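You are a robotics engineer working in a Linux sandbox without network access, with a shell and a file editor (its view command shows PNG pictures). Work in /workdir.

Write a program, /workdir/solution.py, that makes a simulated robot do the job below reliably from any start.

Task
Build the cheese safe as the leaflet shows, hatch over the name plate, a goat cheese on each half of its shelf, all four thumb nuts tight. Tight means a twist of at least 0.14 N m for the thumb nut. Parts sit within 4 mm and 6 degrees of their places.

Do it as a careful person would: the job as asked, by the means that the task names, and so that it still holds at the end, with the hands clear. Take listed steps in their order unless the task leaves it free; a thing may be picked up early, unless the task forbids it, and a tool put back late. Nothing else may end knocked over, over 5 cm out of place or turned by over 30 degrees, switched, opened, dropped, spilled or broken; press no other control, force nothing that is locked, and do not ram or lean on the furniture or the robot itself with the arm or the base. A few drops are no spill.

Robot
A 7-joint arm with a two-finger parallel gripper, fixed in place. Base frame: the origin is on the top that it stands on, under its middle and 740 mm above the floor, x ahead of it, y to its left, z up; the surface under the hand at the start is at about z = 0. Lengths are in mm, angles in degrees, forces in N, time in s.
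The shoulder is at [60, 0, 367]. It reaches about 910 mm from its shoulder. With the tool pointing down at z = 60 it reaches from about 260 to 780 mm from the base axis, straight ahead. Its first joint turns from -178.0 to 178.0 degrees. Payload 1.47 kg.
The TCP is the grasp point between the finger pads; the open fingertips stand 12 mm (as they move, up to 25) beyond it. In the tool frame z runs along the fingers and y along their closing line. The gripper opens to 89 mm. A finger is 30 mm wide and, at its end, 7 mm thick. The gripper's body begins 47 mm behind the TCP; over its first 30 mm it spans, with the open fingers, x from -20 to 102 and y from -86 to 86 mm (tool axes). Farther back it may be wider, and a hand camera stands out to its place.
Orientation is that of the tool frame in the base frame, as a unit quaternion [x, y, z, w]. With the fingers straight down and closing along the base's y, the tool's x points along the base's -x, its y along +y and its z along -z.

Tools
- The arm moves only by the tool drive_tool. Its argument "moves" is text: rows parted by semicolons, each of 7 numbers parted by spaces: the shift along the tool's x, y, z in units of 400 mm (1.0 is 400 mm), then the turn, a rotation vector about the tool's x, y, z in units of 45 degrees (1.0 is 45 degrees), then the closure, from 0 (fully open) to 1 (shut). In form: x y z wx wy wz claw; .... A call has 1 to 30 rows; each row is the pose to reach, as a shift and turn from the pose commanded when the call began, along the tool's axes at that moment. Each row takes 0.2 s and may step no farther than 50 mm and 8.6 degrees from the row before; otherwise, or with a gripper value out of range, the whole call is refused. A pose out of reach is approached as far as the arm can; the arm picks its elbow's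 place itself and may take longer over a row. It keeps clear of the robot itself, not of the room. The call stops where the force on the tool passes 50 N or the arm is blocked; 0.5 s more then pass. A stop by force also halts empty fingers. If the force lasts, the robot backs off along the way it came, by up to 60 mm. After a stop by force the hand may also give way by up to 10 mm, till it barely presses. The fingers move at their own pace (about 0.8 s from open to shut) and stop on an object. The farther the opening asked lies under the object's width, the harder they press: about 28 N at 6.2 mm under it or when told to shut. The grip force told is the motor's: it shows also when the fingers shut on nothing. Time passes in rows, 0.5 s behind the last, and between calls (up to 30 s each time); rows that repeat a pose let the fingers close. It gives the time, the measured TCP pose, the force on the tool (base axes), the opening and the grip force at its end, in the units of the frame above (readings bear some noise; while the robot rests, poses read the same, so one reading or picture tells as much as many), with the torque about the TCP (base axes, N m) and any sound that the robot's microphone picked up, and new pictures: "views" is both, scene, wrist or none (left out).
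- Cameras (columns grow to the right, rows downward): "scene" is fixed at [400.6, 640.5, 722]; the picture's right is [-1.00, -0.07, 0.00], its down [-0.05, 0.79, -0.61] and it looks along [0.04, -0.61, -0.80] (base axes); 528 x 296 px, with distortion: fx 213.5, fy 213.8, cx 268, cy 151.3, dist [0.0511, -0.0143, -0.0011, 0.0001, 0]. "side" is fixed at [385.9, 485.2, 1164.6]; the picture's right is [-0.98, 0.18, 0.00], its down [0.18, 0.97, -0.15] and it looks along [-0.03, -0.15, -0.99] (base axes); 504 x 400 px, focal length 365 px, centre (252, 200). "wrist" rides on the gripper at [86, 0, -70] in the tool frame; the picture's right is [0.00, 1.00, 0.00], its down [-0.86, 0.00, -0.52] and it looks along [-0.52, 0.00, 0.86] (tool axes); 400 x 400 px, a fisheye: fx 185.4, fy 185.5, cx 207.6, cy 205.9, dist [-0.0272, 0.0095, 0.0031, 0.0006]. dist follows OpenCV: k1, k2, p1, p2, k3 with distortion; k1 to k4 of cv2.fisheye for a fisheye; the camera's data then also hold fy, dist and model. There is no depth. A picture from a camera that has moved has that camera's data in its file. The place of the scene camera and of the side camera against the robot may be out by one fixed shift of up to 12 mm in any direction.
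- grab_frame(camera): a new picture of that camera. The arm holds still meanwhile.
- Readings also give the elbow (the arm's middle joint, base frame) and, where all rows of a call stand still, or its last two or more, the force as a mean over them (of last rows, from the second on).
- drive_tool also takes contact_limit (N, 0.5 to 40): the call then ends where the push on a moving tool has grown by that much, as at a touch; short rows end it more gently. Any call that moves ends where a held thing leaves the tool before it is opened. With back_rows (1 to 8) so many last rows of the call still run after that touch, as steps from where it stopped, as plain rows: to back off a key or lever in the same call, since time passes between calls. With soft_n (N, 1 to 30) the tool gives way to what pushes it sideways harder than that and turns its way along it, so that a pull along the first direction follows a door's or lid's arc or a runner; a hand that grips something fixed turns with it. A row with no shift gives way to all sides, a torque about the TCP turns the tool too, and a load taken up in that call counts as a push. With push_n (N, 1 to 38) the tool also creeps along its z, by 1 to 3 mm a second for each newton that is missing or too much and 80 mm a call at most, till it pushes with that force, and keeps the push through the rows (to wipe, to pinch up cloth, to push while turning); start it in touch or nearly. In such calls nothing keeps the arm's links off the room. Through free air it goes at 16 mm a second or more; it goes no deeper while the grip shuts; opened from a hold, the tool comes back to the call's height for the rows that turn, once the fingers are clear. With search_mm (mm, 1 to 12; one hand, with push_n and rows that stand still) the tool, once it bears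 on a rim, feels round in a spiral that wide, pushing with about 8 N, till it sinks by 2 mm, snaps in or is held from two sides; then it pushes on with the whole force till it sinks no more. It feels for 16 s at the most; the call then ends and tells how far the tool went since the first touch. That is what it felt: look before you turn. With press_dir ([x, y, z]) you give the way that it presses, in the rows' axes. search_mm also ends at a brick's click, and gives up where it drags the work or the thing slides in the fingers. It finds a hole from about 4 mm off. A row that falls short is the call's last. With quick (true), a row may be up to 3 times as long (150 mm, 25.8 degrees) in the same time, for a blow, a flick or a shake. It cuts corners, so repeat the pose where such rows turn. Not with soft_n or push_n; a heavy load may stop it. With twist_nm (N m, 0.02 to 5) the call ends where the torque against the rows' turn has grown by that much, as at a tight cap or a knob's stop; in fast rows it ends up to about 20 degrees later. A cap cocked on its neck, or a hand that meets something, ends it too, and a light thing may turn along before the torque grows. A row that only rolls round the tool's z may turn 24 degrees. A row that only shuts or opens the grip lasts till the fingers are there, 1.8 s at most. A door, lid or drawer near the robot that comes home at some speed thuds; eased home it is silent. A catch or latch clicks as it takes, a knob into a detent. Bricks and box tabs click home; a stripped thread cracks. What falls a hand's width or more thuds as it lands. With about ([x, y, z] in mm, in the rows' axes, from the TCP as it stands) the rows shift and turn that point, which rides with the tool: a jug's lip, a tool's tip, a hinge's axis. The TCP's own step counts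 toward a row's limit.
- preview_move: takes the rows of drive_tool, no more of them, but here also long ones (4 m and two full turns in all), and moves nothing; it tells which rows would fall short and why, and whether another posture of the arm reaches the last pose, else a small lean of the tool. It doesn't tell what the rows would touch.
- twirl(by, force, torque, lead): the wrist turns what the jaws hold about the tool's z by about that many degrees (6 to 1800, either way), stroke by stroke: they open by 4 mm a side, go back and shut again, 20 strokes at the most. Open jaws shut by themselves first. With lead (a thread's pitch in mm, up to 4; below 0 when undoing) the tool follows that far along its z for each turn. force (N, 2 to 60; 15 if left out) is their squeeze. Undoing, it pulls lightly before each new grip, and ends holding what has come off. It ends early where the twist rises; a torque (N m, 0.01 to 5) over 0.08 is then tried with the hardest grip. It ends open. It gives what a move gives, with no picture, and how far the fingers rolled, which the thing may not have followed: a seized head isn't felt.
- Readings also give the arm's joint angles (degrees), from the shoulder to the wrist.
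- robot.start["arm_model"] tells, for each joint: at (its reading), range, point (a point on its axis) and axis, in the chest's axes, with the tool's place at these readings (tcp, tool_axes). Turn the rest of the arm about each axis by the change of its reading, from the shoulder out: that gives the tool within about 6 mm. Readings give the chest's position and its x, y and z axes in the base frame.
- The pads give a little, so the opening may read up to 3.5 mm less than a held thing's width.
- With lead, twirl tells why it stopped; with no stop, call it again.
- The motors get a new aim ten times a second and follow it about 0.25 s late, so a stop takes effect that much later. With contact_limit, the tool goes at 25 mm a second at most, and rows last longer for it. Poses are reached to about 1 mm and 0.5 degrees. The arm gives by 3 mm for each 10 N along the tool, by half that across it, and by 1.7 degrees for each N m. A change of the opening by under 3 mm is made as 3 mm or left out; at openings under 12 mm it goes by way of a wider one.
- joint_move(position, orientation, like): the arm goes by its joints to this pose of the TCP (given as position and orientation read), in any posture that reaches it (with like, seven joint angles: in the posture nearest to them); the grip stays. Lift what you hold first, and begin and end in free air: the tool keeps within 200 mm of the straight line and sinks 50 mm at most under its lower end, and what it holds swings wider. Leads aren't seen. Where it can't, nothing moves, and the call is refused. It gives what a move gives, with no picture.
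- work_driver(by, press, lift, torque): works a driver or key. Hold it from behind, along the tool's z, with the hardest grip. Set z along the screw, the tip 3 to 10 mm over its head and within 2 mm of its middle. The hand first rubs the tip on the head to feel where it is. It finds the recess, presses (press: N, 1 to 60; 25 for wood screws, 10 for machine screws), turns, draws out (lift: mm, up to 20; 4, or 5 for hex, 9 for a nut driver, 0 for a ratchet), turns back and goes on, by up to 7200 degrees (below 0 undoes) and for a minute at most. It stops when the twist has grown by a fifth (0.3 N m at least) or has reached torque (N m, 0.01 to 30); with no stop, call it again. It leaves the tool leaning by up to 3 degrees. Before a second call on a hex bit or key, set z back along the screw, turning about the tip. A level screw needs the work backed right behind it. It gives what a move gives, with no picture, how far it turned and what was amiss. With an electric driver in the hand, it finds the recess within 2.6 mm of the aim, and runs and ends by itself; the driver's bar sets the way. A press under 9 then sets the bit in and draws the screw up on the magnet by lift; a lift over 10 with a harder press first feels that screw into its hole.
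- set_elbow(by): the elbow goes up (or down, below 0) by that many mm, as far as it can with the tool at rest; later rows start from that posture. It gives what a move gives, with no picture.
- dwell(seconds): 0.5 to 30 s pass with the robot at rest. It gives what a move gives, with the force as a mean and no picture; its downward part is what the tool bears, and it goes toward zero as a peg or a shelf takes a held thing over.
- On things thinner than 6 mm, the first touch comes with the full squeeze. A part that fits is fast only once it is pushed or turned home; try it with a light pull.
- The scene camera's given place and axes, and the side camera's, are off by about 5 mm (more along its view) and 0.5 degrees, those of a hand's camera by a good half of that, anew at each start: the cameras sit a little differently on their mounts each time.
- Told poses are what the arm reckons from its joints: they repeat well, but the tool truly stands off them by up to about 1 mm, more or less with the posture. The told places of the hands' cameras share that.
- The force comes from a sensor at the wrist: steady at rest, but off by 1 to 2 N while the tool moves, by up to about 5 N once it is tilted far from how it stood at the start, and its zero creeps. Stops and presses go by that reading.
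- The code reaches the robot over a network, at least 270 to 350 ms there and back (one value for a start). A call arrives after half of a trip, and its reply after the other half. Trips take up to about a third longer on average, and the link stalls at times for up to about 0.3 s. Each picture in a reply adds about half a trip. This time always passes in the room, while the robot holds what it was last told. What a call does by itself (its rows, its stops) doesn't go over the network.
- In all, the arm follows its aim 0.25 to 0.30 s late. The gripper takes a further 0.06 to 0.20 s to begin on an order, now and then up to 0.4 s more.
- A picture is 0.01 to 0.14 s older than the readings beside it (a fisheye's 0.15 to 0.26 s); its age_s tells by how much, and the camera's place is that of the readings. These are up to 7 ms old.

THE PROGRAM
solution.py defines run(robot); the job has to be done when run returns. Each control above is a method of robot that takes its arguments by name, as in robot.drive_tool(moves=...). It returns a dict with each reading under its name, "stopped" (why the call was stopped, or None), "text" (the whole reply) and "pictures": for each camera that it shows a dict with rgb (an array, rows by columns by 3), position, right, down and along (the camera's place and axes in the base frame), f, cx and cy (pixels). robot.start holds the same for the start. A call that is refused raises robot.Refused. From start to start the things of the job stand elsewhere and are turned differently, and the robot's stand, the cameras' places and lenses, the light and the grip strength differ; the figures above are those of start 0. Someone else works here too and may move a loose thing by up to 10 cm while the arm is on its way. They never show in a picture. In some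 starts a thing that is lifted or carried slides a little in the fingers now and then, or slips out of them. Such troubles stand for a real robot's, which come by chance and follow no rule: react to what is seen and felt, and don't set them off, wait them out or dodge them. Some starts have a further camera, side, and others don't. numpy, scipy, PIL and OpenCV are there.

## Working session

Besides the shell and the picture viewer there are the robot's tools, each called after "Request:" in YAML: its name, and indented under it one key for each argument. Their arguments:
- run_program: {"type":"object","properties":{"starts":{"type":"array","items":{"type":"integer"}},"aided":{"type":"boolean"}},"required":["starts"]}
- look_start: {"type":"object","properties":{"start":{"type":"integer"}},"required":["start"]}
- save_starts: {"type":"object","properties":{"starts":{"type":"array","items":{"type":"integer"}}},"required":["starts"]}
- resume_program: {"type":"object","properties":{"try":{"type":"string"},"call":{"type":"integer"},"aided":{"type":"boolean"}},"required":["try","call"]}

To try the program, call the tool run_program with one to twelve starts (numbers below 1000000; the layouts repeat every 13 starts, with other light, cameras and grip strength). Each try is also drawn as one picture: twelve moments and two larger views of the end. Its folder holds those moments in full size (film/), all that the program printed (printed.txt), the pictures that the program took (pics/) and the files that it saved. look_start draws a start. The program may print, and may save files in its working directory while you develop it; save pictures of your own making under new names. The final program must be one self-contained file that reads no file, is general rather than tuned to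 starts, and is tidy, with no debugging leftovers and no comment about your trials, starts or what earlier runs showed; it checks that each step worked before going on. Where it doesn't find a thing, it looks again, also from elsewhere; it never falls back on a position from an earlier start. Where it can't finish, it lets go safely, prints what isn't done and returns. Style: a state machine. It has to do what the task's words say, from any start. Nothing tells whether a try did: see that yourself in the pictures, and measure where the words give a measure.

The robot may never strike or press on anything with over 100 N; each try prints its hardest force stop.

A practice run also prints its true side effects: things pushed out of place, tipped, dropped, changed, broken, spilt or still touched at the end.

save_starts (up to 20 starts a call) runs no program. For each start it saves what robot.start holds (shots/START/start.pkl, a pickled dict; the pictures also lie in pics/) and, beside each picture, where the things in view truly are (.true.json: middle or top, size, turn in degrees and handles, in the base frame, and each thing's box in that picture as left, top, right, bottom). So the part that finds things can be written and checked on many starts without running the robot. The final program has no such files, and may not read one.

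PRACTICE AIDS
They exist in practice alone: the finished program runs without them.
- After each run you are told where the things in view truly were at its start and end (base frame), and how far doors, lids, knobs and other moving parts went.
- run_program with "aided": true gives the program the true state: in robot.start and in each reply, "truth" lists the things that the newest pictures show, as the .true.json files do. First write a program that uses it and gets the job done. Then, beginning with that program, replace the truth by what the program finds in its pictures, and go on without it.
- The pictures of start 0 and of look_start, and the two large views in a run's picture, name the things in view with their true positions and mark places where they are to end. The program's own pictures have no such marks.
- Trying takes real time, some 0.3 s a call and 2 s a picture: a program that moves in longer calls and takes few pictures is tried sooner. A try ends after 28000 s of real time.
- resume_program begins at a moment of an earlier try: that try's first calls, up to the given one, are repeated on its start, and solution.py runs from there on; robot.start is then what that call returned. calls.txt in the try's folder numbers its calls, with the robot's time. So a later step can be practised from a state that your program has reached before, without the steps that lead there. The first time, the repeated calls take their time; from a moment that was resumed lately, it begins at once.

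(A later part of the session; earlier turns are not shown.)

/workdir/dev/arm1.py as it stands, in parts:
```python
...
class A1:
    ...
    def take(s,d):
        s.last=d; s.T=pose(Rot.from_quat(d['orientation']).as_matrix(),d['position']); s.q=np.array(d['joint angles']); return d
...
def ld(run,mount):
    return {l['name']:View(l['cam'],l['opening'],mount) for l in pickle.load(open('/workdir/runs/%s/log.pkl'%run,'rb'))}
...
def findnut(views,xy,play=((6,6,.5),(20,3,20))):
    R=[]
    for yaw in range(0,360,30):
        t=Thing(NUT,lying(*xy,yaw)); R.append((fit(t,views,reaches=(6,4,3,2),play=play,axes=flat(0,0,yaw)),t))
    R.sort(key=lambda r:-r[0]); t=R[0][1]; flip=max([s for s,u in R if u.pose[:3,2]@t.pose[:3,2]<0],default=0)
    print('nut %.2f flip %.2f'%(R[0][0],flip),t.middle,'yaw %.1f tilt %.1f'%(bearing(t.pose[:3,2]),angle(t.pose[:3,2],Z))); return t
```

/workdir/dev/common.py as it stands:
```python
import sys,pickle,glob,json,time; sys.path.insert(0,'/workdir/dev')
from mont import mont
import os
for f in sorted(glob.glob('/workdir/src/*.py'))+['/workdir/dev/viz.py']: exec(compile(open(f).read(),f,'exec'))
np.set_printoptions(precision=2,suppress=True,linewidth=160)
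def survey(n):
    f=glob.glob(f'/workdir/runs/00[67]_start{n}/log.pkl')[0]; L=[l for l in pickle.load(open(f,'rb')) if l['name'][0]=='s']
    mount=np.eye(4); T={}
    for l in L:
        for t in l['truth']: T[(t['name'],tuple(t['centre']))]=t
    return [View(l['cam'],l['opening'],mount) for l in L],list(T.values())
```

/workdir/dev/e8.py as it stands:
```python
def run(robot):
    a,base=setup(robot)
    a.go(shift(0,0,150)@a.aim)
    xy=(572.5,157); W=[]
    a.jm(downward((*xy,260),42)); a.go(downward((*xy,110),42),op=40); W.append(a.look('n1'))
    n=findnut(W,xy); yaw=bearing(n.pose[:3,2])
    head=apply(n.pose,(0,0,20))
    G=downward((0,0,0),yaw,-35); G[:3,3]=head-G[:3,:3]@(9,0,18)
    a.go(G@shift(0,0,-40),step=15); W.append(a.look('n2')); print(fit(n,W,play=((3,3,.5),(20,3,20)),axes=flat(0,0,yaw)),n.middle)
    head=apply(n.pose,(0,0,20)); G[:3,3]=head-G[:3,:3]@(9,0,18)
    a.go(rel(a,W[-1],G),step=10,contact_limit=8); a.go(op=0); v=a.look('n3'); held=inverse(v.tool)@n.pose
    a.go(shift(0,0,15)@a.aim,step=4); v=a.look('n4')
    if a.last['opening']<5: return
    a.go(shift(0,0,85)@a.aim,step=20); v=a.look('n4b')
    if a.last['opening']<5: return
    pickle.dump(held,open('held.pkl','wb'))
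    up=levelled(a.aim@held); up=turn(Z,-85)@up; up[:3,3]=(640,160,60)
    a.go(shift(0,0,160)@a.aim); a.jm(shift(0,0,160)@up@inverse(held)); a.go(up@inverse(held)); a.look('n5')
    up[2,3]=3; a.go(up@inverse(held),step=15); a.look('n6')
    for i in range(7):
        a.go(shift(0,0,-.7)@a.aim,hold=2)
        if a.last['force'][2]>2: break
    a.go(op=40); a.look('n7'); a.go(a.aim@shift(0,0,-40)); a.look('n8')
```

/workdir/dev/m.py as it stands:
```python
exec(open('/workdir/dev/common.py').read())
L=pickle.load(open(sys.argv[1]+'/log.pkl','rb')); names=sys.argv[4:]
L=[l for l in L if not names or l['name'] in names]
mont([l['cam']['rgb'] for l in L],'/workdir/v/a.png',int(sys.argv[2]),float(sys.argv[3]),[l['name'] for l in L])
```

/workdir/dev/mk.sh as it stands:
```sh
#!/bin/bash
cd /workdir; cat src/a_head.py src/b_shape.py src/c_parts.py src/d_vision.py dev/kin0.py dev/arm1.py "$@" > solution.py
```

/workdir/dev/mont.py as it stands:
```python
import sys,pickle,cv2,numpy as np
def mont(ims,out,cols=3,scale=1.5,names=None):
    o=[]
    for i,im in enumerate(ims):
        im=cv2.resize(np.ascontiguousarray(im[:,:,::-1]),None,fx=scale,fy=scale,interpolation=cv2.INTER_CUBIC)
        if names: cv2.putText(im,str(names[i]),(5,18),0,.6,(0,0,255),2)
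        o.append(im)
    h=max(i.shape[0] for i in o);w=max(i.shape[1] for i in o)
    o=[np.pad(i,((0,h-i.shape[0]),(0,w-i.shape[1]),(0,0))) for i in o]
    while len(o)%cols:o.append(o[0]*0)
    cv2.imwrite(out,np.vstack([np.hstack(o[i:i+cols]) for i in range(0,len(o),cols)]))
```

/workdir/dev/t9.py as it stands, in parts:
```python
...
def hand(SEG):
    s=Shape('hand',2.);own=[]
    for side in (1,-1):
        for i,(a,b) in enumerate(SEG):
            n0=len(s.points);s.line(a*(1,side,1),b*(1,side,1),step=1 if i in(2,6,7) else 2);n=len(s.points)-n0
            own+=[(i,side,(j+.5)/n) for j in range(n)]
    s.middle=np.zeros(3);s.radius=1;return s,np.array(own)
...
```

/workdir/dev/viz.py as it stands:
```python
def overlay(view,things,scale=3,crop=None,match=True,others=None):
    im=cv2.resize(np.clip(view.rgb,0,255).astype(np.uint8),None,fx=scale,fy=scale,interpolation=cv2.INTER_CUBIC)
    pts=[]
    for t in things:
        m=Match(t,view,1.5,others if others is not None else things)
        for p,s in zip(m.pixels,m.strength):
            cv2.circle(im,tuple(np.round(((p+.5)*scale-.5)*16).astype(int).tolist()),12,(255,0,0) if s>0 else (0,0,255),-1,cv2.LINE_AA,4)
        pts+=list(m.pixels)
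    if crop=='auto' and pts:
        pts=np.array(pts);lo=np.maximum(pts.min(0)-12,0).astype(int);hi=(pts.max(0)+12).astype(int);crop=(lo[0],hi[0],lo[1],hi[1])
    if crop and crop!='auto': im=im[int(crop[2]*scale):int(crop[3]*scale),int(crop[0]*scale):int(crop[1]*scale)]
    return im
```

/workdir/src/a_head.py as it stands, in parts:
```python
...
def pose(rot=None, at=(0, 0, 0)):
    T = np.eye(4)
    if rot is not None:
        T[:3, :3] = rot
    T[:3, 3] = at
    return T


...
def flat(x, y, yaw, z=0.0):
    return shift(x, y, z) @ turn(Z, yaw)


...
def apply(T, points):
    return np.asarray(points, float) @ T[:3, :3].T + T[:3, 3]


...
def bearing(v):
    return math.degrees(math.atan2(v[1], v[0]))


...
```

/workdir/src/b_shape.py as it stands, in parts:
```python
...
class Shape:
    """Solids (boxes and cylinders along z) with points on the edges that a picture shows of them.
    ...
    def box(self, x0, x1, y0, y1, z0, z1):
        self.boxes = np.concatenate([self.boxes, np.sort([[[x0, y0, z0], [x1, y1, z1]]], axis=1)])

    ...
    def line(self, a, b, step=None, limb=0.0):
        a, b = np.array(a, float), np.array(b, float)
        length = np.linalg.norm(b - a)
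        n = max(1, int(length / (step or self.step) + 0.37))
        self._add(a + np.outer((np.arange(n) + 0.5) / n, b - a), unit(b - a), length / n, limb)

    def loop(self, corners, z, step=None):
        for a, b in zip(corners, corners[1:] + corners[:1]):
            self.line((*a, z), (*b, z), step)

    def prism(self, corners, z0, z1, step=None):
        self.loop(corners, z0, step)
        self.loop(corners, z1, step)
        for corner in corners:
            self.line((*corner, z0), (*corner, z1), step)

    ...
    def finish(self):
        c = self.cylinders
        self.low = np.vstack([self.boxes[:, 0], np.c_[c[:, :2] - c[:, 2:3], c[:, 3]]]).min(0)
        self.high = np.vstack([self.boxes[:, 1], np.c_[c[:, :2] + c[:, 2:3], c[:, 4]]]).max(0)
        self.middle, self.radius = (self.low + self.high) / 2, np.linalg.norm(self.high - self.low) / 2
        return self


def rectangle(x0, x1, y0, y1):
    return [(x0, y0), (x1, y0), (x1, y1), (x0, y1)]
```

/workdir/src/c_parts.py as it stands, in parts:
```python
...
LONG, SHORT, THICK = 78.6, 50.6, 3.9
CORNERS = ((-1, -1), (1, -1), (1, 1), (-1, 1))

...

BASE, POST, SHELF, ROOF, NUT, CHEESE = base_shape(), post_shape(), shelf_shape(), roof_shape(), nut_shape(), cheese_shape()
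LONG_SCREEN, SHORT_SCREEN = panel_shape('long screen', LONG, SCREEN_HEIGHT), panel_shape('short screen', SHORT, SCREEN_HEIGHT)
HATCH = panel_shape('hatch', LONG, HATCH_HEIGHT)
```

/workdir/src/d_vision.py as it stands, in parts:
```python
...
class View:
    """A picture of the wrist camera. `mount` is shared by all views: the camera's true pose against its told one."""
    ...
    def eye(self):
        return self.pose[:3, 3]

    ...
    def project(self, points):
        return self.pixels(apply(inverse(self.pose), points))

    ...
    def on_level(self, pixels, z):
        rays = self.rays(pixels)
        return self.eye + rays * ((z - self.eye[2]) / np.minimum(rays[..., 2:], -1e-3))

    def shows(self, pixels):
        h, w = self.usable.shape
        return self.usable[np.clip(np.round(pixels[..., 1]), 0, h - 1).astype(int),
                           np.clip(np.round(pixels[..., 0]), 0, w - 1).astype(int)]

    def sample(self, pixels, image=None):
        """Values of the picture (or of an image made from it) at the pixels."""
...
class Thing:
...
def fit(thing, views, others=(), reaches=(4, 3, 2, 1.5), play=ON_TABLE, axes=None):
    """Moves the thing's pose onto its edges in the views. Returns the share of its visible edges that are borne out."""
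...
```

View /workdir/v/a.png

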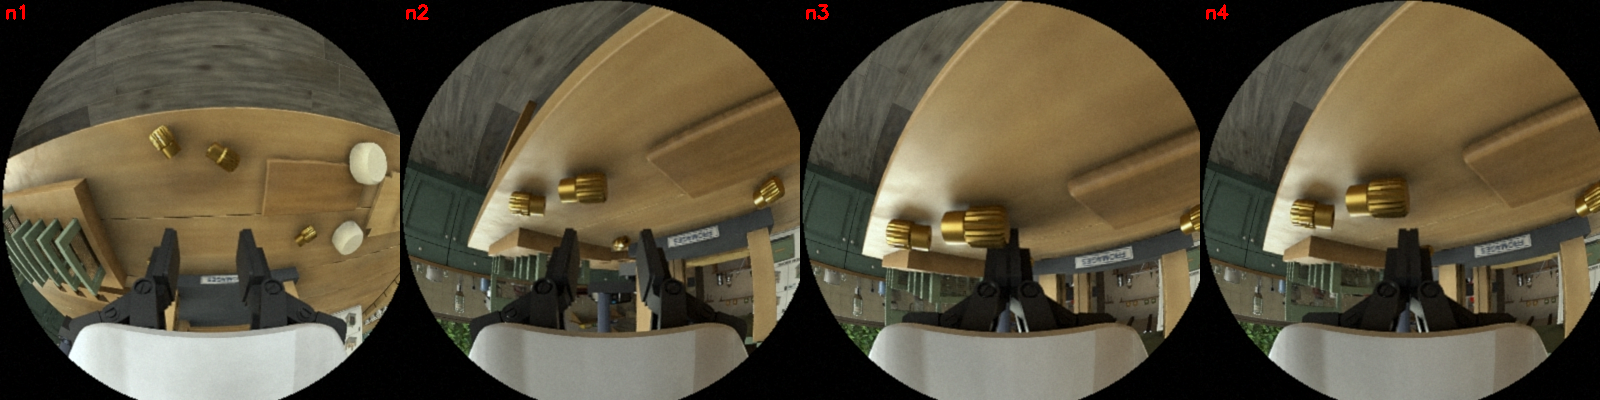

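```bash
cd /workdir && cat > dev/t16.py <<'E'
exec(open('/workdir/dev/common.py').read());exec(open('/workdir/dev/kin0.py').read()); exec(open('/workdir/dev/arm1.py').read())
m=pickle.load(open('/workdir/dev/hand.pkl','rb'))[1][2]
V=ld('016_start2',m); p=V['n1'].on_level((222,157),10); print(p)
findnut(list(V.values()),p[:2])
E
python dev/t16.py
```

```text
[610.21 172.85  10.  ]
nut 0.51 flip 0.38 [610.73 173.65  10.44] yaw -75.6 tilt 86.7
```

```bash
cd /workdir && sed -i 's/xy=(572.5,157)/xy=(610.7,173.6)/; s/,42)); a.go(downward((\*xy,110),42)/,-75)); a.go(downward((*xy,110),-75)/; s/up=turn(Z,-85)@up; up\[:3,3\]=(640,160,60)/up=turn(Z,35)@up; up[:3,3]=(640,150,60)/' dev/e8.py && dev/mk.sh dev/e8.py
```

```text
(no output)
```

Request:
resume_program:
  try: "016_start2"
  call: 216

```text
start 2: the program ran to its end; ended at 392 s after 25 calls; force stops 0; side effects: none; picture: runs/017_start2/film.png
truly, at the start (base frame, mm): slate base middle [428.0, -19.0, 92.0], turned 135.0 degrees; grooved post middle [523.0, 100.0, 73.0], turned -20.0 degrees; grooved post middle [529.0, 237.0, 73.0], turned 19.0 degrees; grooved post middle [508.0, 308.0, 73.0], turned -36.0 degrees; grooved post middle [246.0, 483.0, 73.0], turned 3.0 degrees; short screen middle [410.0, 226.0, 39.0], turned -135.0 degrees; short screen middle [382.0, 255.0, 39.0], turned -135.0 degrees; short screen middle [353.0, 283.0, 39.0], turned -135.0 degrees; short screen middle [325.0, 311.0, 39.0], turned -135.0 degrees; long screen middle [297.0, 339.0, 39.0], turned -135.0 degrees; long screen middle [269.0, 368.0, 39.0], turned -135.0 degrees; sliding hatch middle [240.0, 396.0, 93.0], turned -135.0 degrees; divided shelf middle [797.0, -116.0, 17.0], turned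 134.0 degrees; goat cheese middle [665.0, -50.0, 15.0], turned 51.0 degrees; goat cheese middle [737.0, 50.0, 21.0], turned -15.0 degrees; notched roof middle [613.0, -244.0, 22.0], turned 161.0 degrees
truly, at the end (base frame, mm): slate base middle [428.0, -19.0, 92.0], turned 135.0 degrees; grooved post middle [535.0, -39.0, 93.0], turned 135.0 degrees; grooved post middle [408.0, 88.0, 93.0], turned -135.0 degrees; grooved post middle [320.0, 0.0, 93.0], turned -45.0 degrees; short screen middle [410.0, 226.0, 39.0], turned -135.0 degrees; short screen middle [382.0, 255.0, 39.0], turned -135.0 degrees; short screen middle [353.0, 283.0, 39.0], turned -135.0 degrees; short screen middle [325.0, 311.0, 39.0], turned -135.0 degrees; long screen middle [297.0, 339.0, 39.0], turned -135.0 degrees; long screen middle [269.0, 368.0, 39.0], turned -135.0 degrees; sliding hatch middle [240.0, 396.0, 93.0], turned -135.0 degrees; divided shelf middle [797.0, -116.0, 17.0], turned 134.0 degrees; goat cheese middle [665.0, -50.0, 15.0], turned 50.0 degrees; goat cheese middle [738.0, 50.0, 21.0], turned -15.0 degrees; notched roof middle [429.0, -19.0, 187.0], turned 135.0 degrees; thumb nut middle [615.0, 17.0, 10.0], turned 176.0 degrees
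go [582.1 156.8 194.1] err [ 0.3 -0.8  0.1] [0. 0. 0.] F [0.6, 0.2, 0.5] M [-0.02, 0.05, 0.01] op 0.0 21.7 
jm [611.1 173.8 259.9] err [ 0.4  0.2 -0.1] [-0.2 -0.1  0. ] F [0.3, 0.2, 0.1] M [-0.04, 0.06, 0.0] op 0.0 20.9 
go [611.2 173.6 109.6] err [ 0.5  0.  -0.4] [ 0.   0.  -0.1] F [0.3, 0.1, 0.0] M [-0.02, 0.07, 0.0] op 40.0 0.0 
nut 0.37 flip 0.37 [610.99 174.32   8.99] yaw 92.9 tilt 90.1
go [610.1 206.2  61.7] err [0.71 0.02 0.05] [-0.1  0.1 -0.1] F [0.9, 0.1, 0.3] M [-0.01, 0.11, -0.06] op 40.0 0.0 
0.4046362007714963 [611.15 173.69  10.03]
go [610.8 181.5  29.9] err [ 0.14 -0.2  -0.34] [-0.2 -0.   0.1] F [0.4, 0.1, 0.1] M [-0.01, 0.06, -0.04] op 40.0 0.1 
go [610.8 182.   30.5] err [0.14 0.3  0.26] [-0.2 -0.   0.1] F [0.5, 0.2, 0.2] M [-0.02, 0.06, -0.04] op 20.0 27.8 
go [610.9 181.7  45. ] err [ 0.24 -0.   -0.24] [-0.3  0.1  0.2] F [0.4, 0.1, -0.5] M [-0.02, 0.06, -0.03] op 20.0 27.5 
go [610.3 181.7 130.5] err [-0.36 -0.    0.26] [-0.3  0.1  0.2] F [0.4, 0.2, -0.4] M [-0.02, 0.06, -0.03] op 20.0 28.1 
go [610.2 181.3 290. ] err [-0.46 -0.4  -0.24] [-0.1  0.   0. ] F [0.2, 0.0, -1.0] M [-0.04, 0.04, -0.02] op 20.0 27.8 
jm [651.8 133.6 244. ] err [ 0.45  0.13 -0.12] [0.1 0.2 0. ] F [0.3, 0.2, -0.2] M [-0.06, 0.02, 0.04] op 20.0 27.8 
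go [651.6 133.3  84.6] err [ 0.25 -0.17  0.48] [ 0.   0.1 -0. ] F [0.6, 0.1, -0.2] M [-0.05, 0.04, 0.06] op 20.0 27.6 
go [649.6 133.7  34.3] err [-1.75  0.23  7.18] [-0.3 -0.1 -0.2] F [0.3, 0.1, 0.5] M [-0.06, 0.02, 0.05] op 20.0 27.9 
go [649.6 133.9  34.2] err [-1.75  0.43  7.78] [-0.2 -0.2 -0.2] F [0.2, 0.3, -0.1] M [-0.09, -0.01, 0.02] op 20.0 28.1 
go [649.6 134.2  34. ] err [-1.75  0.73  8.28] [-0.3 -0.2 -0.2] F [0.0, 0.9, 2.2] M [-0.06, 0.03, 0.03] op 20.0 28.6 
go [649.4 133.8  33.4] err [-1.95  0.33  7.68] [-0.2 -0.2 -0.2] F [0.2, 0.3, 0.2] M [-0.07, 0.01, 0.03] op 40.5 0.1 
go [649.6 131.7  35.8] err [-19.47  24.1  -14.75] [-0.3 -0.2 -0.2] F [0.3, 0.2, 0.1] M [-0.04, 0.04, 0.05] op 40.5 0.1
```

```bash
cd /workdir && python dev/m.py runs/017_start2 4 1 n1 n2 n3 n4 n5 n6 n7 n8; python - <<'E'
import pickle
for l in pickle.load(open('/workdir/runs/017_start2/log.pkl','rb')): print(l['name'],l['q'])
E
```

```text
n1 [ 18.8  37.7  -1.4 101.8   1.3  40.5  91.6]
n2 [ 21.5  59.3  14.7  74.9 -45.4  73.2 -37.7]
n3 [ 19.8  61.1  13.3  77.2 -46.9  68.8 -36.7]
n4 [ 19.6  59.1  13.6  78.3 -46.4  69.6 -37.3]
n4b [ 18.8  49.   15.2  81.7 -43.6  75.2 -41.2]
n5 [  -2.9   80.6    0.6   36.    38.6   98.3 -136.4]
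n6 [  -4.5   91.8    8.5   23.9   31.1   97.7 -134.6]
n7 [  -4.4   92.7    8.7   22.5   30.9   98.2 -134.2]
n8 [  -6.4   91.3   15.9   25.5   23.6   96.4 -133.5]
```

View /workdir/v/a.png

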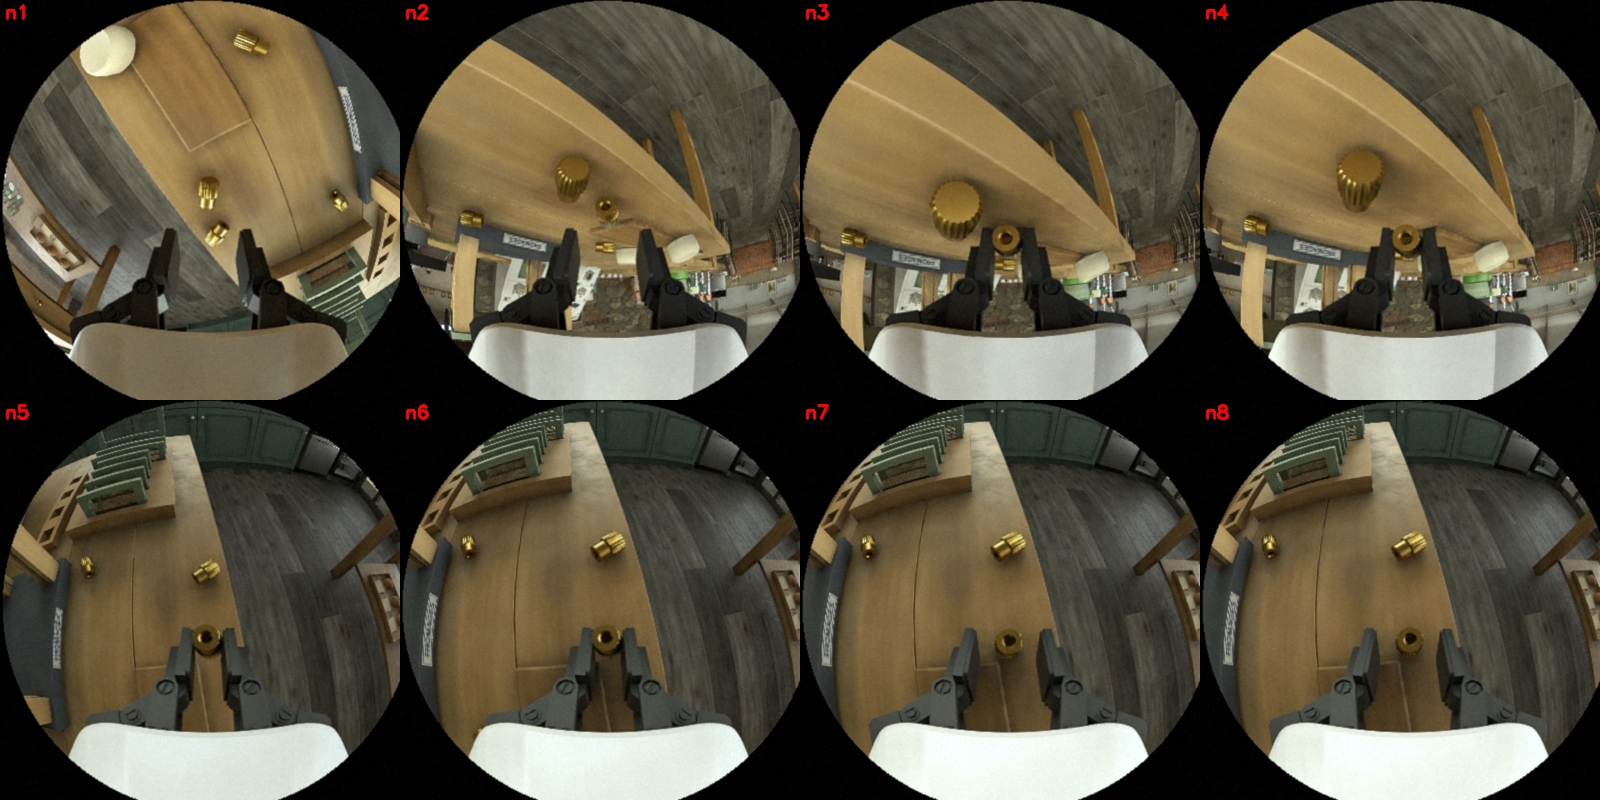

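```bash
cd /workdir
cat dev/t2.py; cat > dev/ortho.py <<'E'
exec(open('/workdir/dev/common.py').read())
H=pickle.load(open('/workdir/dev/hand.pkl','rb'))[1]
def load(n):
    f=glob.glob(f'/workdir/runs/00[67]_start{n}/log.pkl')[0]; L=[l for l in pickle.load(open(f,'rb')) if l['name'][0]=='s']
    m=H[n].copy(); T={}
    for l in L:
        for t in l['truth']: T[(t['name'],tuple(t['centre']))]=t
    return [View(l['cam'],l['opening'],m) for l in L],list(T.values())
def ortho(V,z,step=2.5):
    xs=np.arange(-350,950,step);ys=np.arange(-650,750,step)
    P=np.stack(np.broadcast_arrays(xs[None],ys[::-1,None],z),-1).astype(float)
    acc=0;W=0
    for v in V:
        px=v.project(P); d=np.linalg.norm(P-v.eye,axis=-1); w=v.shows(px)*(300/d)**12
        acc=acc+v.sample(px)*w[...,None];W=W+w
    return np.clip(acc/(W[...,None]+1e-12),0,255).astype(np.uint8)
if __name__=='__main__' and len(sys.argv)>1:
    mont([ortho(load(int(n))[0],0) for n in sys.argv[1:]],'v/a.png',3,1,sys.argv[1:])
E
time python dev/ortho.py 13 1 2 3 4 5
```

```text
exec(open('/workdir/dev/common.py').read())
out=[]
for n in (6,7):
  V,T=survey(n)
  U,W=np.meshgrid(np.arange(0,920,1.5),np.arange(520,-340,-1.5))
  for z in (0,30,145):
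    P=np.stack([U,W,U*0+z],-1);A=[];Wt=[]
    for v in V:
        px=v.project(P);d=np.linalg.norm(P-v.eye,axis=-1);w=cv2.erode(v.shows(px).astype(np.uint8),np.ones((5,5)))*((v.eye[2]-z)/d)**4
        A.append(v.sample(px));Wt.append(w)
    A=np.array(A);Wt=np.array(Wt);S=Wt.sum(0)+1e-6
    if z==0: out.append(((A*Wt[...,None]).sum(0)/S[...,None]).astype(np.uint8));continue
    E=np.zeros((8,)+U.shape)
    for a,w in zip(A,Wt):
        g=np.log(cv2.GaussianBlur(a,(0,0),.8).mean(2)+20);gx=cv2.Sobel(g,-1,1,0)/8;gy=cv2.Sobel(g,-1,0,1)/8
        for k in range(8):
            e=gx*np.cos(k*np.pi/8)+gy*np.sin(k*np.pi/8);E[k]+=w*np.tanh(e/.03)
    out.append(np.repeat((np.abs(E/S).max(0)*255).astype(np.uint8)[...,None],3,2))
mont(out,'v/a.png',3,1)
real	0m3.283s
user	0m3.313s
sys	0m0.255s
```

View /workdir/v/a.png

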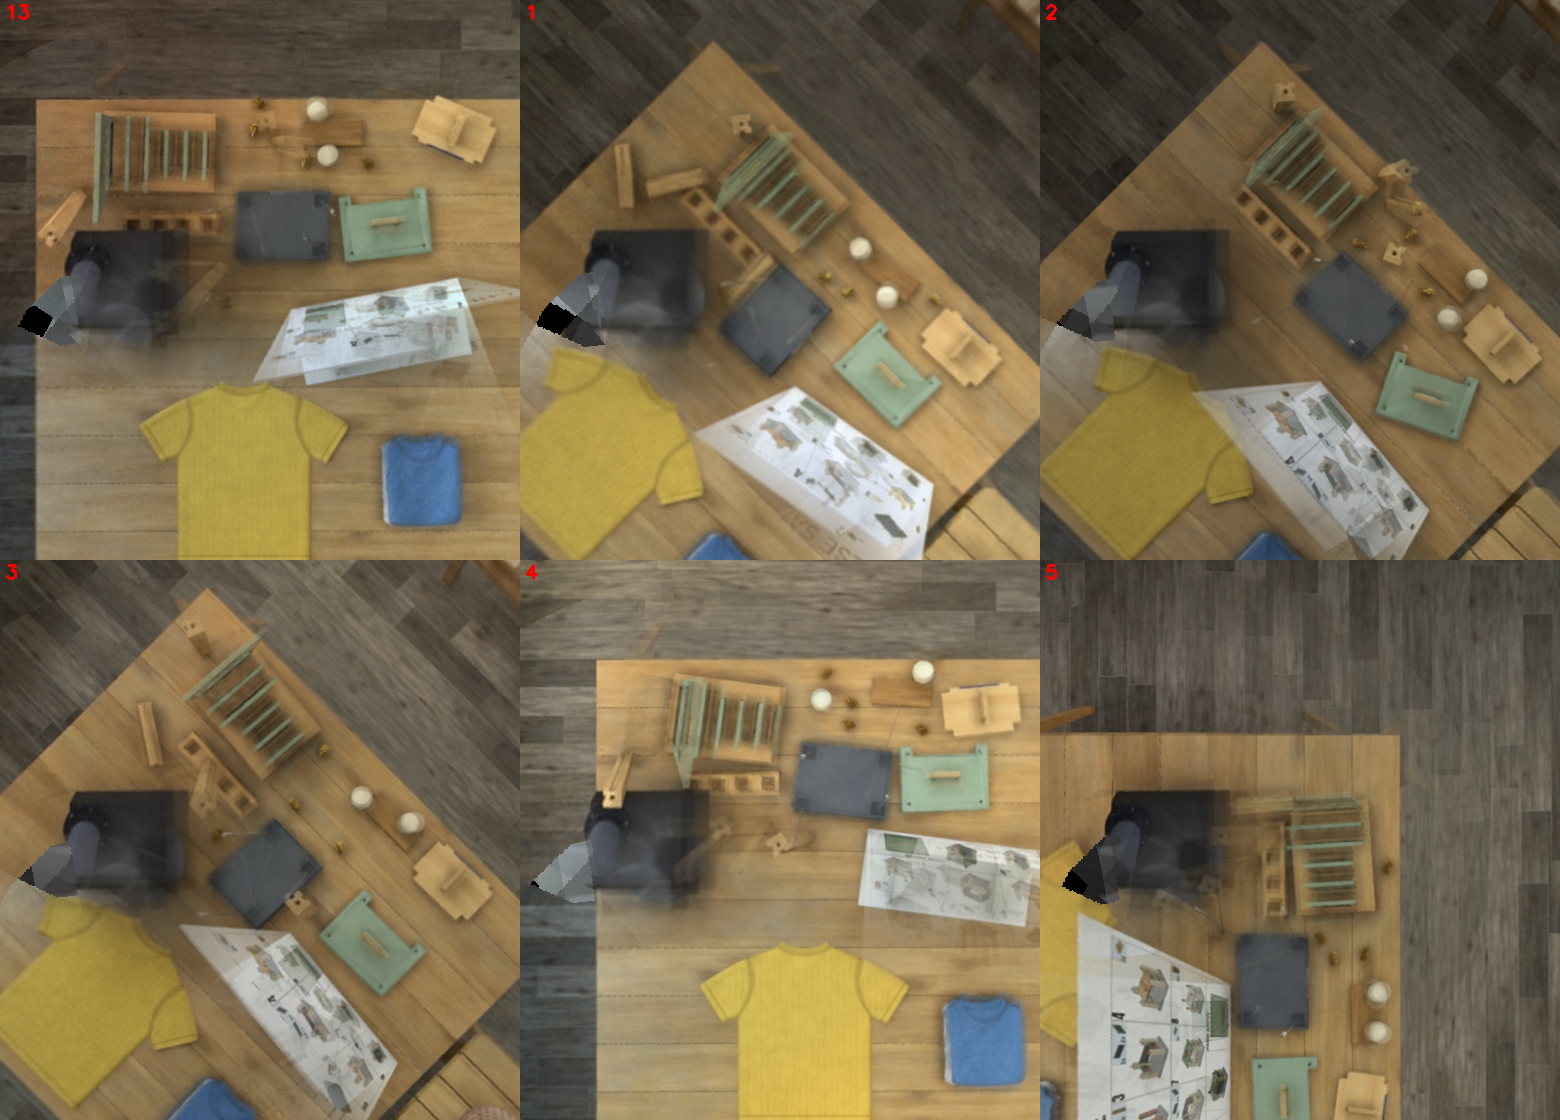

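```bash
cd /workdir && cat dev/dimfit.py dev/mont.py && cat > dev/t17.py <<'E'
exec(open('/workdir/dev/ortho.py').read().split("if __name__")[0])
V,T=load(4)
def patch(V,c,yaw,z,w,h,step=.7,p=12):
    P=apply(flat(*c,yaw),np.stack(np.broadcast_arrays(np.arange(-w,w,step)[None],np.arange(h,-h,-step)[:,None],z),-1))
    acc=0;W=0
    for v in V:
        px=v.project(P); d=np.linalg.norm(P-v.eye,axis=-1); w=v.shows(px)*(300/d)**p
        acc=acc+v.sample(px)*w[...,None];W=W+w
    return np.clip(acc/(W[...,None]+1e-12),0,255).astype(np.uint8)
ims=[patch(V,(185,310),0,z,190,170,p=3) for z in (20,26,32)]+[V[i].rgb.clip(0,255).astype(np.uint8) for i in (1,2,3)]
mont(ims,'v/a.png',3,1)
E
python dev/t17.py
```

```text
def dimfit(make,D,keys,items,reaches=(3,2,2,1.5,1.5,1.5),sd=2):
    """items: (thing,views,play,others)"""
    D0=dict(D);priors=[t.pose for t,*_ in items]
    for reach in reaches:
        o=6*len(items);n=o+len(keys);A=np.zeros((n,n));b=np.zeros(n);E=[]
        for j,k in enumerate(keys): A[o+j,o+j]=1/sd**2;b[o+j]=(D0[k]-D[k])/sd**2
        s0=make(D);alt={}
        for k in keys:
            for e in (1e-3,-1e-3):
                s2=make({**D,k:D[k]+e})
                if len(s2.points)==len(s0.points): alt[k]=(s2,e);break
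        for i,(t,views,play,others) in enumerate(items):
            t.shape=s0;sl=slice(6*i,6+6*i);info=stiffness(t.pose,*play);A[sl,sl]+=info;b[sl]-=info@untwist(inverse(priors[i])@t.pose)
            for v in views:
                m=Match(t,v,reach,others)
                if not m.count: continue
                err,rt,rc=m.rates(t.pose);J=np.zeros((m.count,n));J[:,sl]=rt;eye=apply(inverse(t.pose),v.eye)
                for j,k in enumerate(keys):
                    if k in alt: J[:,o+j]=(((alt[k][0].edges(eye)[m.index]-m.local)/alt[k][1])*rt[:,:3]).sum(1)
                w=m.weight/(1+(err/(.45*reach))**2)**2;A+=J.T@(J*w[:,None]);b+=J.T@(w*err);E+=list(err[m.strength>2])
        x=np.linalg.solve(A,b)
        for i,(t,*_) in enumerate(items): t.pose=t.pose@twist(x[6*i:6+6*i])
        for j,k in enumerate(keys): D[k]+=x[o+j]
    s=np.sqrt(np.diag(np.linalg.inv(A)))
    print('mad %.2f'%np.median(np.abs(E)),' '.join('%s=%.2f(%.2f)'%(k,D[k],s[o+j]) for j,k in enumerate(keys)))
    for t,*_ in items: t.shape=make(D)
import sys,pickle,cv2,numpy as np
def mont(ims,out,cols=3,scale=1.5,names=None):
    o=[]
    for i,im in enumerate(ims):
        im=cv2.resize(np.ascontiguousarray(im[:,:,::-1]),None,fx=scale,fy=scale,interpolation=cv2.INTER_CUBIC)
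        if names: cv2.putText(im,str(names[i]),(5,18),0,.6,(0,0,255),2)
        o.append(im)
    h=max(i.shape[0] for i in o);w=max(i.shape[1] for i in o)
    o=[np.pad(i,((0,h-i.shape[0]),(0,w-i.shape[1]),(0,0))) for i in o]
    while len(o)%cols:o.append(o[0]*0)
    cv2.imwrite(out,np.vstack([np.hstack(o[i:i+cols]) for i in range(0,len(o),cols)]))
```

View /workdir/v/a.png

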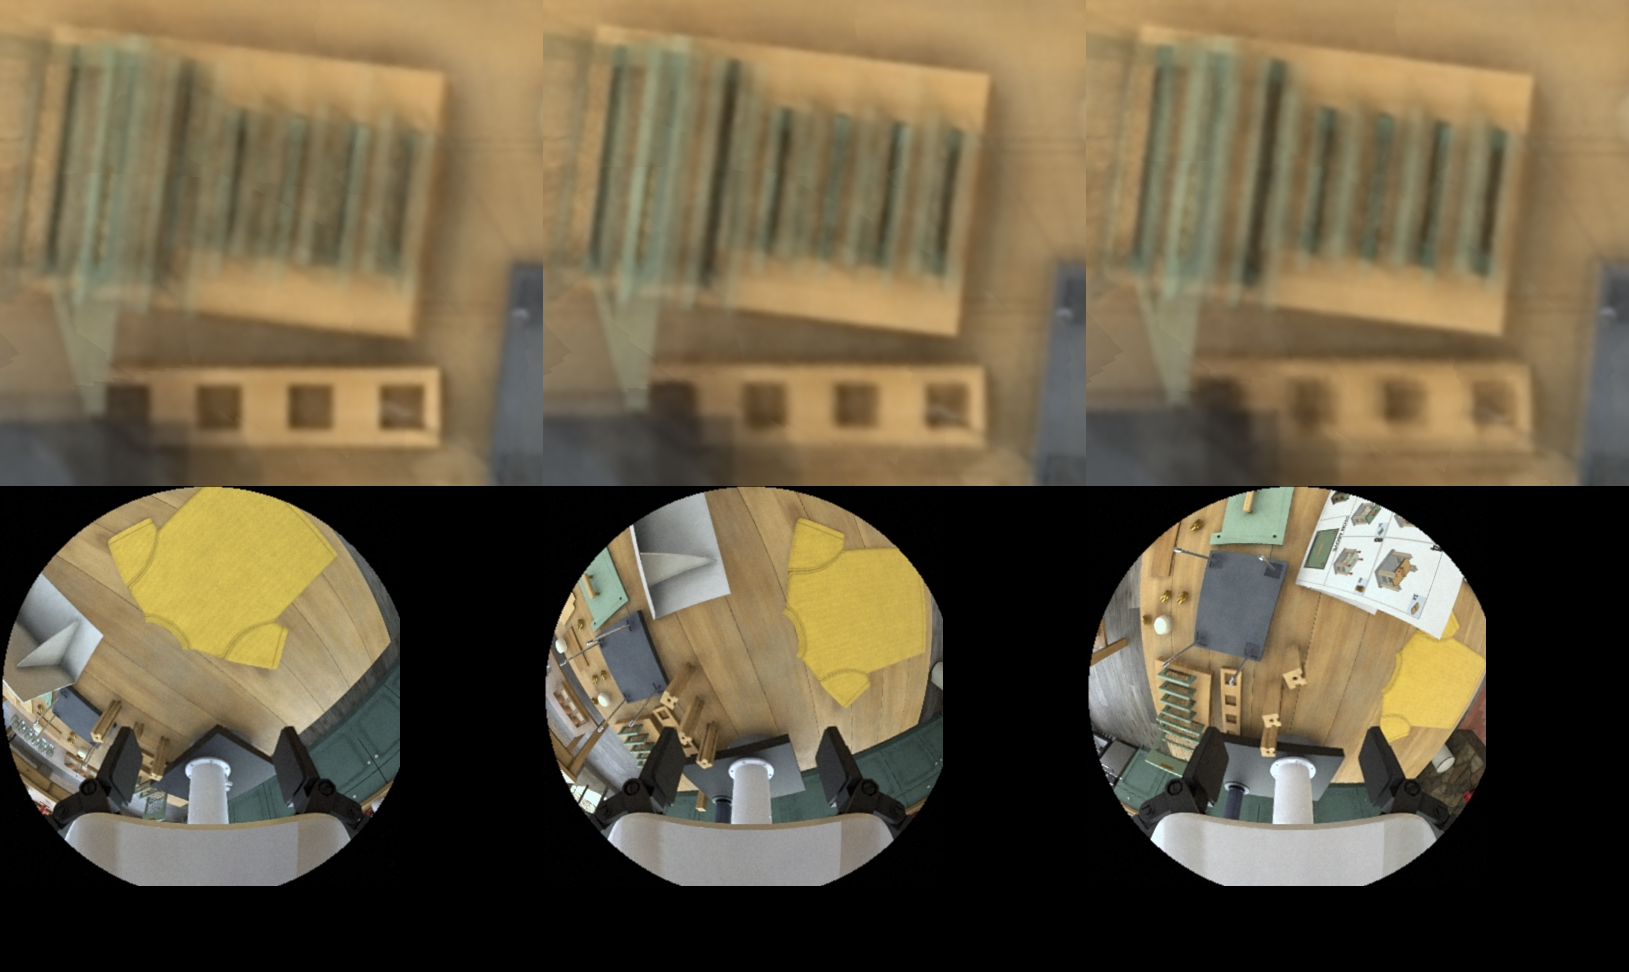

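```bash
cd /workdir && python - <<'E'
import re
s=open('src/c_parts.py').read()
i=s.index('BASE, POST, SHELF')
s=s[:i]+'''def block_shape(name, x, y, height):
    s = Shape(name, 8)
    s.box(-x, x, -y, y, 0, height)
    s.prism(rectangle(-x, x, -y, y), 0, height)
    return s.finish()


def tray_shape():
    s, half = Shape('tray', 5), 16.0
    s.box(-122, 122, -27, 27, 0, SLOT_FLOOR)
    s.prism(rectangle(-122, 122, -27, 27), 0, TRAY_TOP)
    for side in (1, -1):
        s.box(-122, 122, side * half, side * 27, 0, TRAY_TOP)
    for x in TRAY_SOCKETS:
        s.loop(rectangle(x - half, x + half, -half, half), TRAY_TOP)
    walls = [-122] + [x + side * half for x in TRAY_SOCKETS for side in (-1, 1)] + [122]
    for x0, x1 in zip(walls[::2], walls[1::2]):
        s.box(x0, x1, -27, 27, 0, TRAY_TOP)
    return s.finish()


def rack_shape(filled):
    """The block whose slots hold the panels across its x axis, with or without their top edges."""
    s = block_shape('rack', 140, 92, RACK_TOP)
    for x, panel in zip(RACK_SLOTS, RACKED if filled else ()):
        s.loop(rectangle(x - THICK, x + THICK, panel.low[0], panel.high[0]), SLOT_FLOOR + panel.high[2], 8)
    return s


def leaflet_shape():
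    """A card that leans back, toward +y, over its foot."""
    s, x, back, top = Shape('leaflet', 15), 210.0, 143.0, 270.0
    for z in np.arange(0, top, 10):
        s.box(-x, x, back * (z + 10) / top, back + 30, z, z + 10)
    corners = [(-x, 0, 0), (x, 0, 0), (x, back, top), (-x, back, top)]
    for a, b in zip(corners, corners[1:] + corners[:1]):
        s.line(a, b)
    return s.finish()


'''+s[i:]+'''RACKED = [SHORT_SCREEN] * 4 + [LONG_SCREEN] * 2 + [HATCH]
TRAY, BOARD, LEAFLET = tray_shape(), block_shape('board', 80, 35, 8), leaflet_shape()
RACK, FULL_RACK = rack_shape(False), rack_shape(True)
'''
s=s.replace("CORNERS = (","SLOT_FLOOR, RACK_TOP, TRAY_TOP = 6.0, 30.0, 20.0\nRACK_SLOTS, TRAY_SOCKETS = np.arange(-120.0, 121, 40), (-96.0, -32.0, 32.0, 96.0)\nCORNERS = (")
open('src/c_parts.py','w').write(s)
E
cat > src/e_find.py <<'E'


# ---------------------------------------------------------------- finding things

class Maps:
    """Maps of level planes: the edges and colours on which the views agree there, in a square round `centre`."""

    def __init__(self, views, centre, half, step=2.0):
        self.views, self.step, self.size = views, step, 8 * math.ceil(half / step / 4)
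        self.origin = np.asarray(centre[:2], float) - (self.size - 1) / 2 * step
        self.levels = {}

    def place(self, row, column):
        return self.origin + np.array([column, row]) * self.step

    def level(self, z):
        """Edges (with doubled angles, as complex numbers) and colours at the height z."""
        if z not in self.levels:
            coarse = (np.arange(self.size // 8) * 8 + 3.5) * self.step
            points = np.stack(np.broadcast_arrays(self.origin[0] + coarse, self.origin[1] + coarse[:, None], z), -1)
            slopes, colours, total = 0, 0, 1e-9
            for view in self.views:
                pixels = cv2.resize(view.project(points).astype(np.float32), (self.size,) * 2)
                nearness = (300 / np.linalg.norm(points - view.eye, axis=-1)) ** 4 * (view.eye[2] > z + 30)
                weight = cv2.remap(view.usable.astype(np.float32), pixels, None, cv2.INTER_NEAREST)
                weight *= cv2.resize(nearness.astype(np.float32), (self.size,) * 2)
                rgb = cv2.GaussianBlur(cv2.remap(view.rgb, pixels, None, cv2.INTER_LINEAR), (0, 0), 0.8)
                light = np.log(rgb[..., 0] + rgb[..., 1] + 40)
                slope = cv2.Sobel(light, -1, 1, 0) + 1j * cv2.Sobel(light, -1, 0, 1)
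                slopes = slopes + slope * (weight / np.hypot(np.abs(slope), np.float32(0.2)))
                colours, total = colours + rgb * weight[..., None], total + weight
            self.levels[z] = (slopes / (total + 0.02)) ** 2, colours / total[..., None]
        return self.levels[z]

    def peaks(self, shape, rest, heights, count, period=360.0):
        """The likeliest poses `flat(x, y, yaw) @ rest` of a shape, going by its level edges at these heights."""
        points, tangents = apply(rest, shape.points), shape.tangents @ rest[:3, :3].T
        nearest = np.abs(points[:, 2:] - heights).argmin(1)
        use = (np.abs(points[:, 2] - np.take(heights, nearest)) < 3) & (np.abs(tangents[:, 2]) < 0.3)
        spots, normals, nearest = points[use, :2] @ (1, 1j), tangents[use, :2] @ (1j, -1), nearest[use]
        share = shape.spans[use] / shape.spans[use].sum()
        radius = np.abs(spots).max()
        pad, n = int(radius / self.step) + 2, self.size
        edges = []
        for z in heights:
            edge = self.level(z)[0]
            edges.append([np.pad(cv2.GaussianBlur(np.ascontiguousarray(part), (0, 0), 0.8), pad) for part in (edge.real, edge.imag)])
        best, best_yaw = np.full((n, n), -1, np.float32), np.zeros((n, n), np.float32)
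        for yaw in np.linspace(0, period, math.ceil(math.radians(period) * max(radius, 25) / (2 * self.step)), endpoint=False):
            spin, score = np.exp(1j * math.radians(yaw)), np.zeros((n, n), np.float32)
            for spot, normal, i, weight in zip(spots * spin / self.step, (normals * spin) ** 2, nearest, share):
                row, column = pad + round(spot.imag), pad + round(spot.real)
                for part, factor in zip(edges[i], (normal.real, normal.imag)):
                    cv2.scaleAdd(part[row:row + n, column:column + n], factor * weight, score, score)
            best_yaw[score > best] = yaw
            best = np.maximum(best, score)
        rows, columns = np.nonzero(best == cv2.dilate(best, np.ones((9, 9), np.uint8)))
        order = np.argsort(-best[rows, columns])[:count]
        return [(float(best[r, c]), Thing(shape, flat(*self.place(r, c), best_yaw[r, c]) @ rest)) for r, c in zip(rows[order], columns[order])]


def nearest_views(views, point, count):
    """The views that show the point from nearest."""
    showing = [view for view in views if view.shows(view.project(point))]
    return sorted(showing, key=lambda view: np.linalg.norm(view.eye - point))[:count]
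E
cat > dev/t18.py <<'E'
exec(open('/workdir/dev/ortho.py').read().split("if __name__")[0])
I=np.eye(4);R={}
for n in map(int,sys.argv[1:]):
    V,T=load(n);t0=time.time();M=Maps(V,(380,100),620,3.);print('layout',n);R[n]={}
    for sh,hs,per in ((BASE,[25],180),(ROOF,[10,43],360),(SHELF,[8,33],360),(FULL_RACK,[30,72,180],360),(TRAY,[20],180),(BOARD,[8],180),(LEAFLET,[0,270],360)):
        t1=time.time();C=M.peaks(sh,I,hs,3,per);t2=time.time();o=''
        for s,t in C:
            W=nearest_views(V,t.middle,6);f=fit(t,W,reaches=(4,3,2));o+=' | %.2f %.2f %4.0f %4.0f %4.0f'%(s,f,*t.pose[:2,3],bearing(t.pose[:3,0]))
        R[n][sh.name]=[t.pose for s,t in C]
        print('  %-8s'%sh.name,o,'%.1fs %.1fs'%(t2-t1,time.time()-t2))
pickle.dump(R,open('dev/det0.pkl','wb'))
E
python dev/t18.py 13 1 2 5
```

```text
layout 13
  base      | 0.28 0.73  359  186   -0 | 0.23 0.38   47  366  178 | 0.21 0.39   77  366  177 0.9s 0.6s
  roof      | 0.47 0.85  611  186 -174 | 0.22 0.28  393  174 -175 | 0.21 0.26  418  197  -83 1.6s 0.4s
  shelf     | 0.41 0.75  782  419  -23 | 0.21 0.42   89  358    0 | 0.21 0.45  100  370    0 0.9s 0.2s
  rack      | 0.52 0.84   49  374  178 | 0.38 0.60   89  373   -2 | 0.33 0.66    9  375  178 3.4s 0.5s
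  tray      | 0.32 0.58   79  195    0 | 0.23 0.38   73  250   -0 | 0.23 0.47  143  196    0 0.7s 0.4s
  board     | 0.39 0.61  538  177   97 | 0.31 0.36  595   54   10 | 0.31 0.43  467  180   96 0.1s 0.1s
  leaflet   | 0.61 0.46  974  -51   90 | 0.61 0.52  974  -85   90 | 0.60 0.46  974  -23   90 0.9s 0.1s
layout 1
  base      | 0.29 0.37  322  252  134 | 0.29 0.31  360  253   44 | 0.26 0.35  330  224   46 0.8s 0.6s
  roof      | 0.45 0.80  568 -188  135 | 0.22 0.21  872 -249 -134 | 0.22 0.31  736 -347  135 1.5s 0.4s
  shelf     | 0.40 0.71  750 -119  137 | 0.20 0.37  614 -214   44 | 0.18 0.28  413  -68  147 0.9s 0.3s
  rack      | 0.42 0.72  309  276  135 | 0.33 0.56  337  248  135 | 0.29 0.48  366  219  -45 3.4s 0.7s
  tray      | 0.55 0.76  158  189  135 | 0.37 0.60  113  234  135 | 0.36 0.60  204  143  135 0.7s 0.4s
  board     | 0.33 0.34  564  168  133 | 0.32 0.33  616  114  136 | 0.32 0.34  599  131  137 0.1s 0.1s
  leaflet   | 0.66 0.39  737   43  -45 | 0.66 0.38  724   56  -45 | 0.60 0.34  651  130  -45 0.9s 0.1s
layout 2
  base      | 0.30 0.41  317  231   45 | 0.28 0.39  341  289  134 | 0.26 0.35  350  262   46 0.8s 0.7s
  roof      | 0.50 0.78  615 -241  161 | 0.22 0.42  308  265  136 | 0.21 0.41  802  -88  133 1.5s 0.4s
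  shelf     | 0.42 0.79  802 -110  133 | 0.19 0.33  731  -44  140 | 0.18 0.29  454 -168 -110 0.9s 0.2s
  rack      | 0.46 0.78  326  313  135 | 0.35 0.61  354  285  135 | 0.30 0.60  383  256  -45 3.4s 0.6s
  tray      | 0.68 0.87  231  189  135 | 0.48 0.64  276  143  135 | 0.45 0.62  186  234  135 0.7s 0.3s
  board     | 0.33 0.50  545 -216   71 | 0.31 0.33  298  207  137 | 0.30 0.34  859 -399   45 0.1s 0.1s
  leaflet   | 0.46 0.35  806   50  136 | 0.46 0.37  829   26  135 | 0.45 0.29  849    8  135 1.0s 0.1s
layout 5
  base      | 0.32 0.77  235 -308   90 | 0.23 0.38  335  -63   -0 | 0.20 0.34  186  -36   89 0.9s 0.6s
  roof      | 0.24 0.35  -60  237    0 | 0.22 0.36  212 -342  180 | 0.21 0.30   60  235   -1 1.6s 0.3s
  shelf     | 0.20 0.29  183 -430  -91 | 0.19 0.25  228 -243 -179 | 0.19 0.25  225 -375   -2 0.9s 0.2s
  rack      | 0.46 0.78  387    3   94 | 0.36 0.60  390  -37  -86 | 0.31 0.58  385   43   93 3.4s 0.6s
  tray      | 0.51 0.79  245  -29   90 | 0.40 0.61  245  -93   90 | 0.32 0.59  245  -61   90 0.8s 0.4s
  board     | 0.39 0.56  232 -460    2 | 0.37 0.48  207 -461    2 | 0.33 0.30  512  230   90 0.1s 0.1s
  leaflet   | 0.45 0.46  550 -315  -90 | 0.44 0.46  549 -283  -90 | 0.43 0.50  549 -237  -90 1.0s 0.1s
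```

```bash
cd /workdir && cat > dev/t19.py <<'E'
exec(open('/workdir/dev/ortho.py').read().split("if __name__")[0])
def col(V,P):
    o=[]
    for v in nearest_views(V,np.mean(P,0),3): o.append(np.median(v.sample(v.project(np.array(P,float))),0))
    return np.median(o,0) if o else np.full(3,np.nan)
S={}
for n in range(1,14):
    V,T=load(n)
    for t in T:
        F=flat(*t['centre'][:2],t['yaw'])
        def add(k,P): 
            c=col(V,apply(F,P)); S.setdefault(k,[]).append([(c[0]-c[1])/(c[0]+c[1]),(c[1]-c[2])/(c[1]+c[2]),c.mean()])
        if 'base' in t['name']: add('slate',[(x,y,25) for x in(-50,0,50) for y in (-30,30)]); add('table',[(x,y,0) for x in(-100,0,100) for y in (-110,110)])
        if 'roof' in t['name']: add('roof',[(x,y,10) for x in(-60,0,60) for y in (-40,40)])
        if 'shelf' in t['name']: add('shelf',[(x,y,8) for x in(-60,60) for y in (-30,0,30)])
        if 'cheese' in t['name']: add('cheese',[(x,y,t['centre'][2]+14) for x in(-5,5) for y in (-5,5)])
        if 'hatch' in t['name']: add('hatch',[(x,0,180) for x in(-50,0,50)])
        if 'short' in t['name']: add('short',[(x,0,72) for x in(-30,0,30)])
        if 'post' in t['name'] and t['tilt']<5: add('post',[(x,y,t['foot_top_z'][1]) for x in(-9,9) for y in (-9,9)])
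for k,v in S.items(): v=np.array(v); print(k,len(v),np.nanpercentile(v,[0,10,50,90,100],axis=0).T.round(2).tolist())
E
python dev/t19.py; python dev/ortho.py 6 7 8 9 10 11
```

```text
slate 13 [[-0.03, -0.03, -0.02, -0.02, -0.02], [-0.03, -0.02, -0.01, -0.0, 0.02], [63.39, 72.95, 81.63, 99.37, 104.58]]
table 13 [[0.07, 0.07, 0.1, 0.1, 0.11], [0.12, 0.15, 0.19, 0.21, 0.21], [70.3, 83.86, 95.58, 112.55, 129.42]]
post 42 [[0.05, 0.07, 0.09, 0.1, 0.12], [0.12, 0.16, 0.19, 0.21, 0.22], [121.81, 136.72, 151.94, 179.06, 199.74]]
short 52 [[-0.06, -0.06, -0.05, -0.03, -0.01], [0.08, 0.08, 0.1, 0.11, 0.13], [99.08, 106.12, 128.88, 148.86, 162.65]]
hatch 13 [[-0.06, -0.06, -0.05, -0.04, -0.03], [0.05, 0.07, 0.09, 0.1, 0.12], [110.56, 119.74, 138.0, 161.97, 181.98]]
shelf 13 [[0.09, 0.09, 0.09, 0.11, 0.11], [0.19, 0.2, 0.22, 0.22, 0.24], [126.03, 138.11, 146.99, 174.34, 180.36]]
cheese 26 [[-0.01, 0.01, 0.02, 0.03, 0.03], [0.07, 0.08, 0.08, 0.1, 0.1], [171.71, 177.52, 195.91, 224.4, 238.49]]
roof 13 [[-0.09, -0.07, -0.06, -0.06, -0.05], [0.08, 0.08, 0.09, 0.11, 0.11], [117.33, 119.03, 128.48, 161.97, 168.14]]
```

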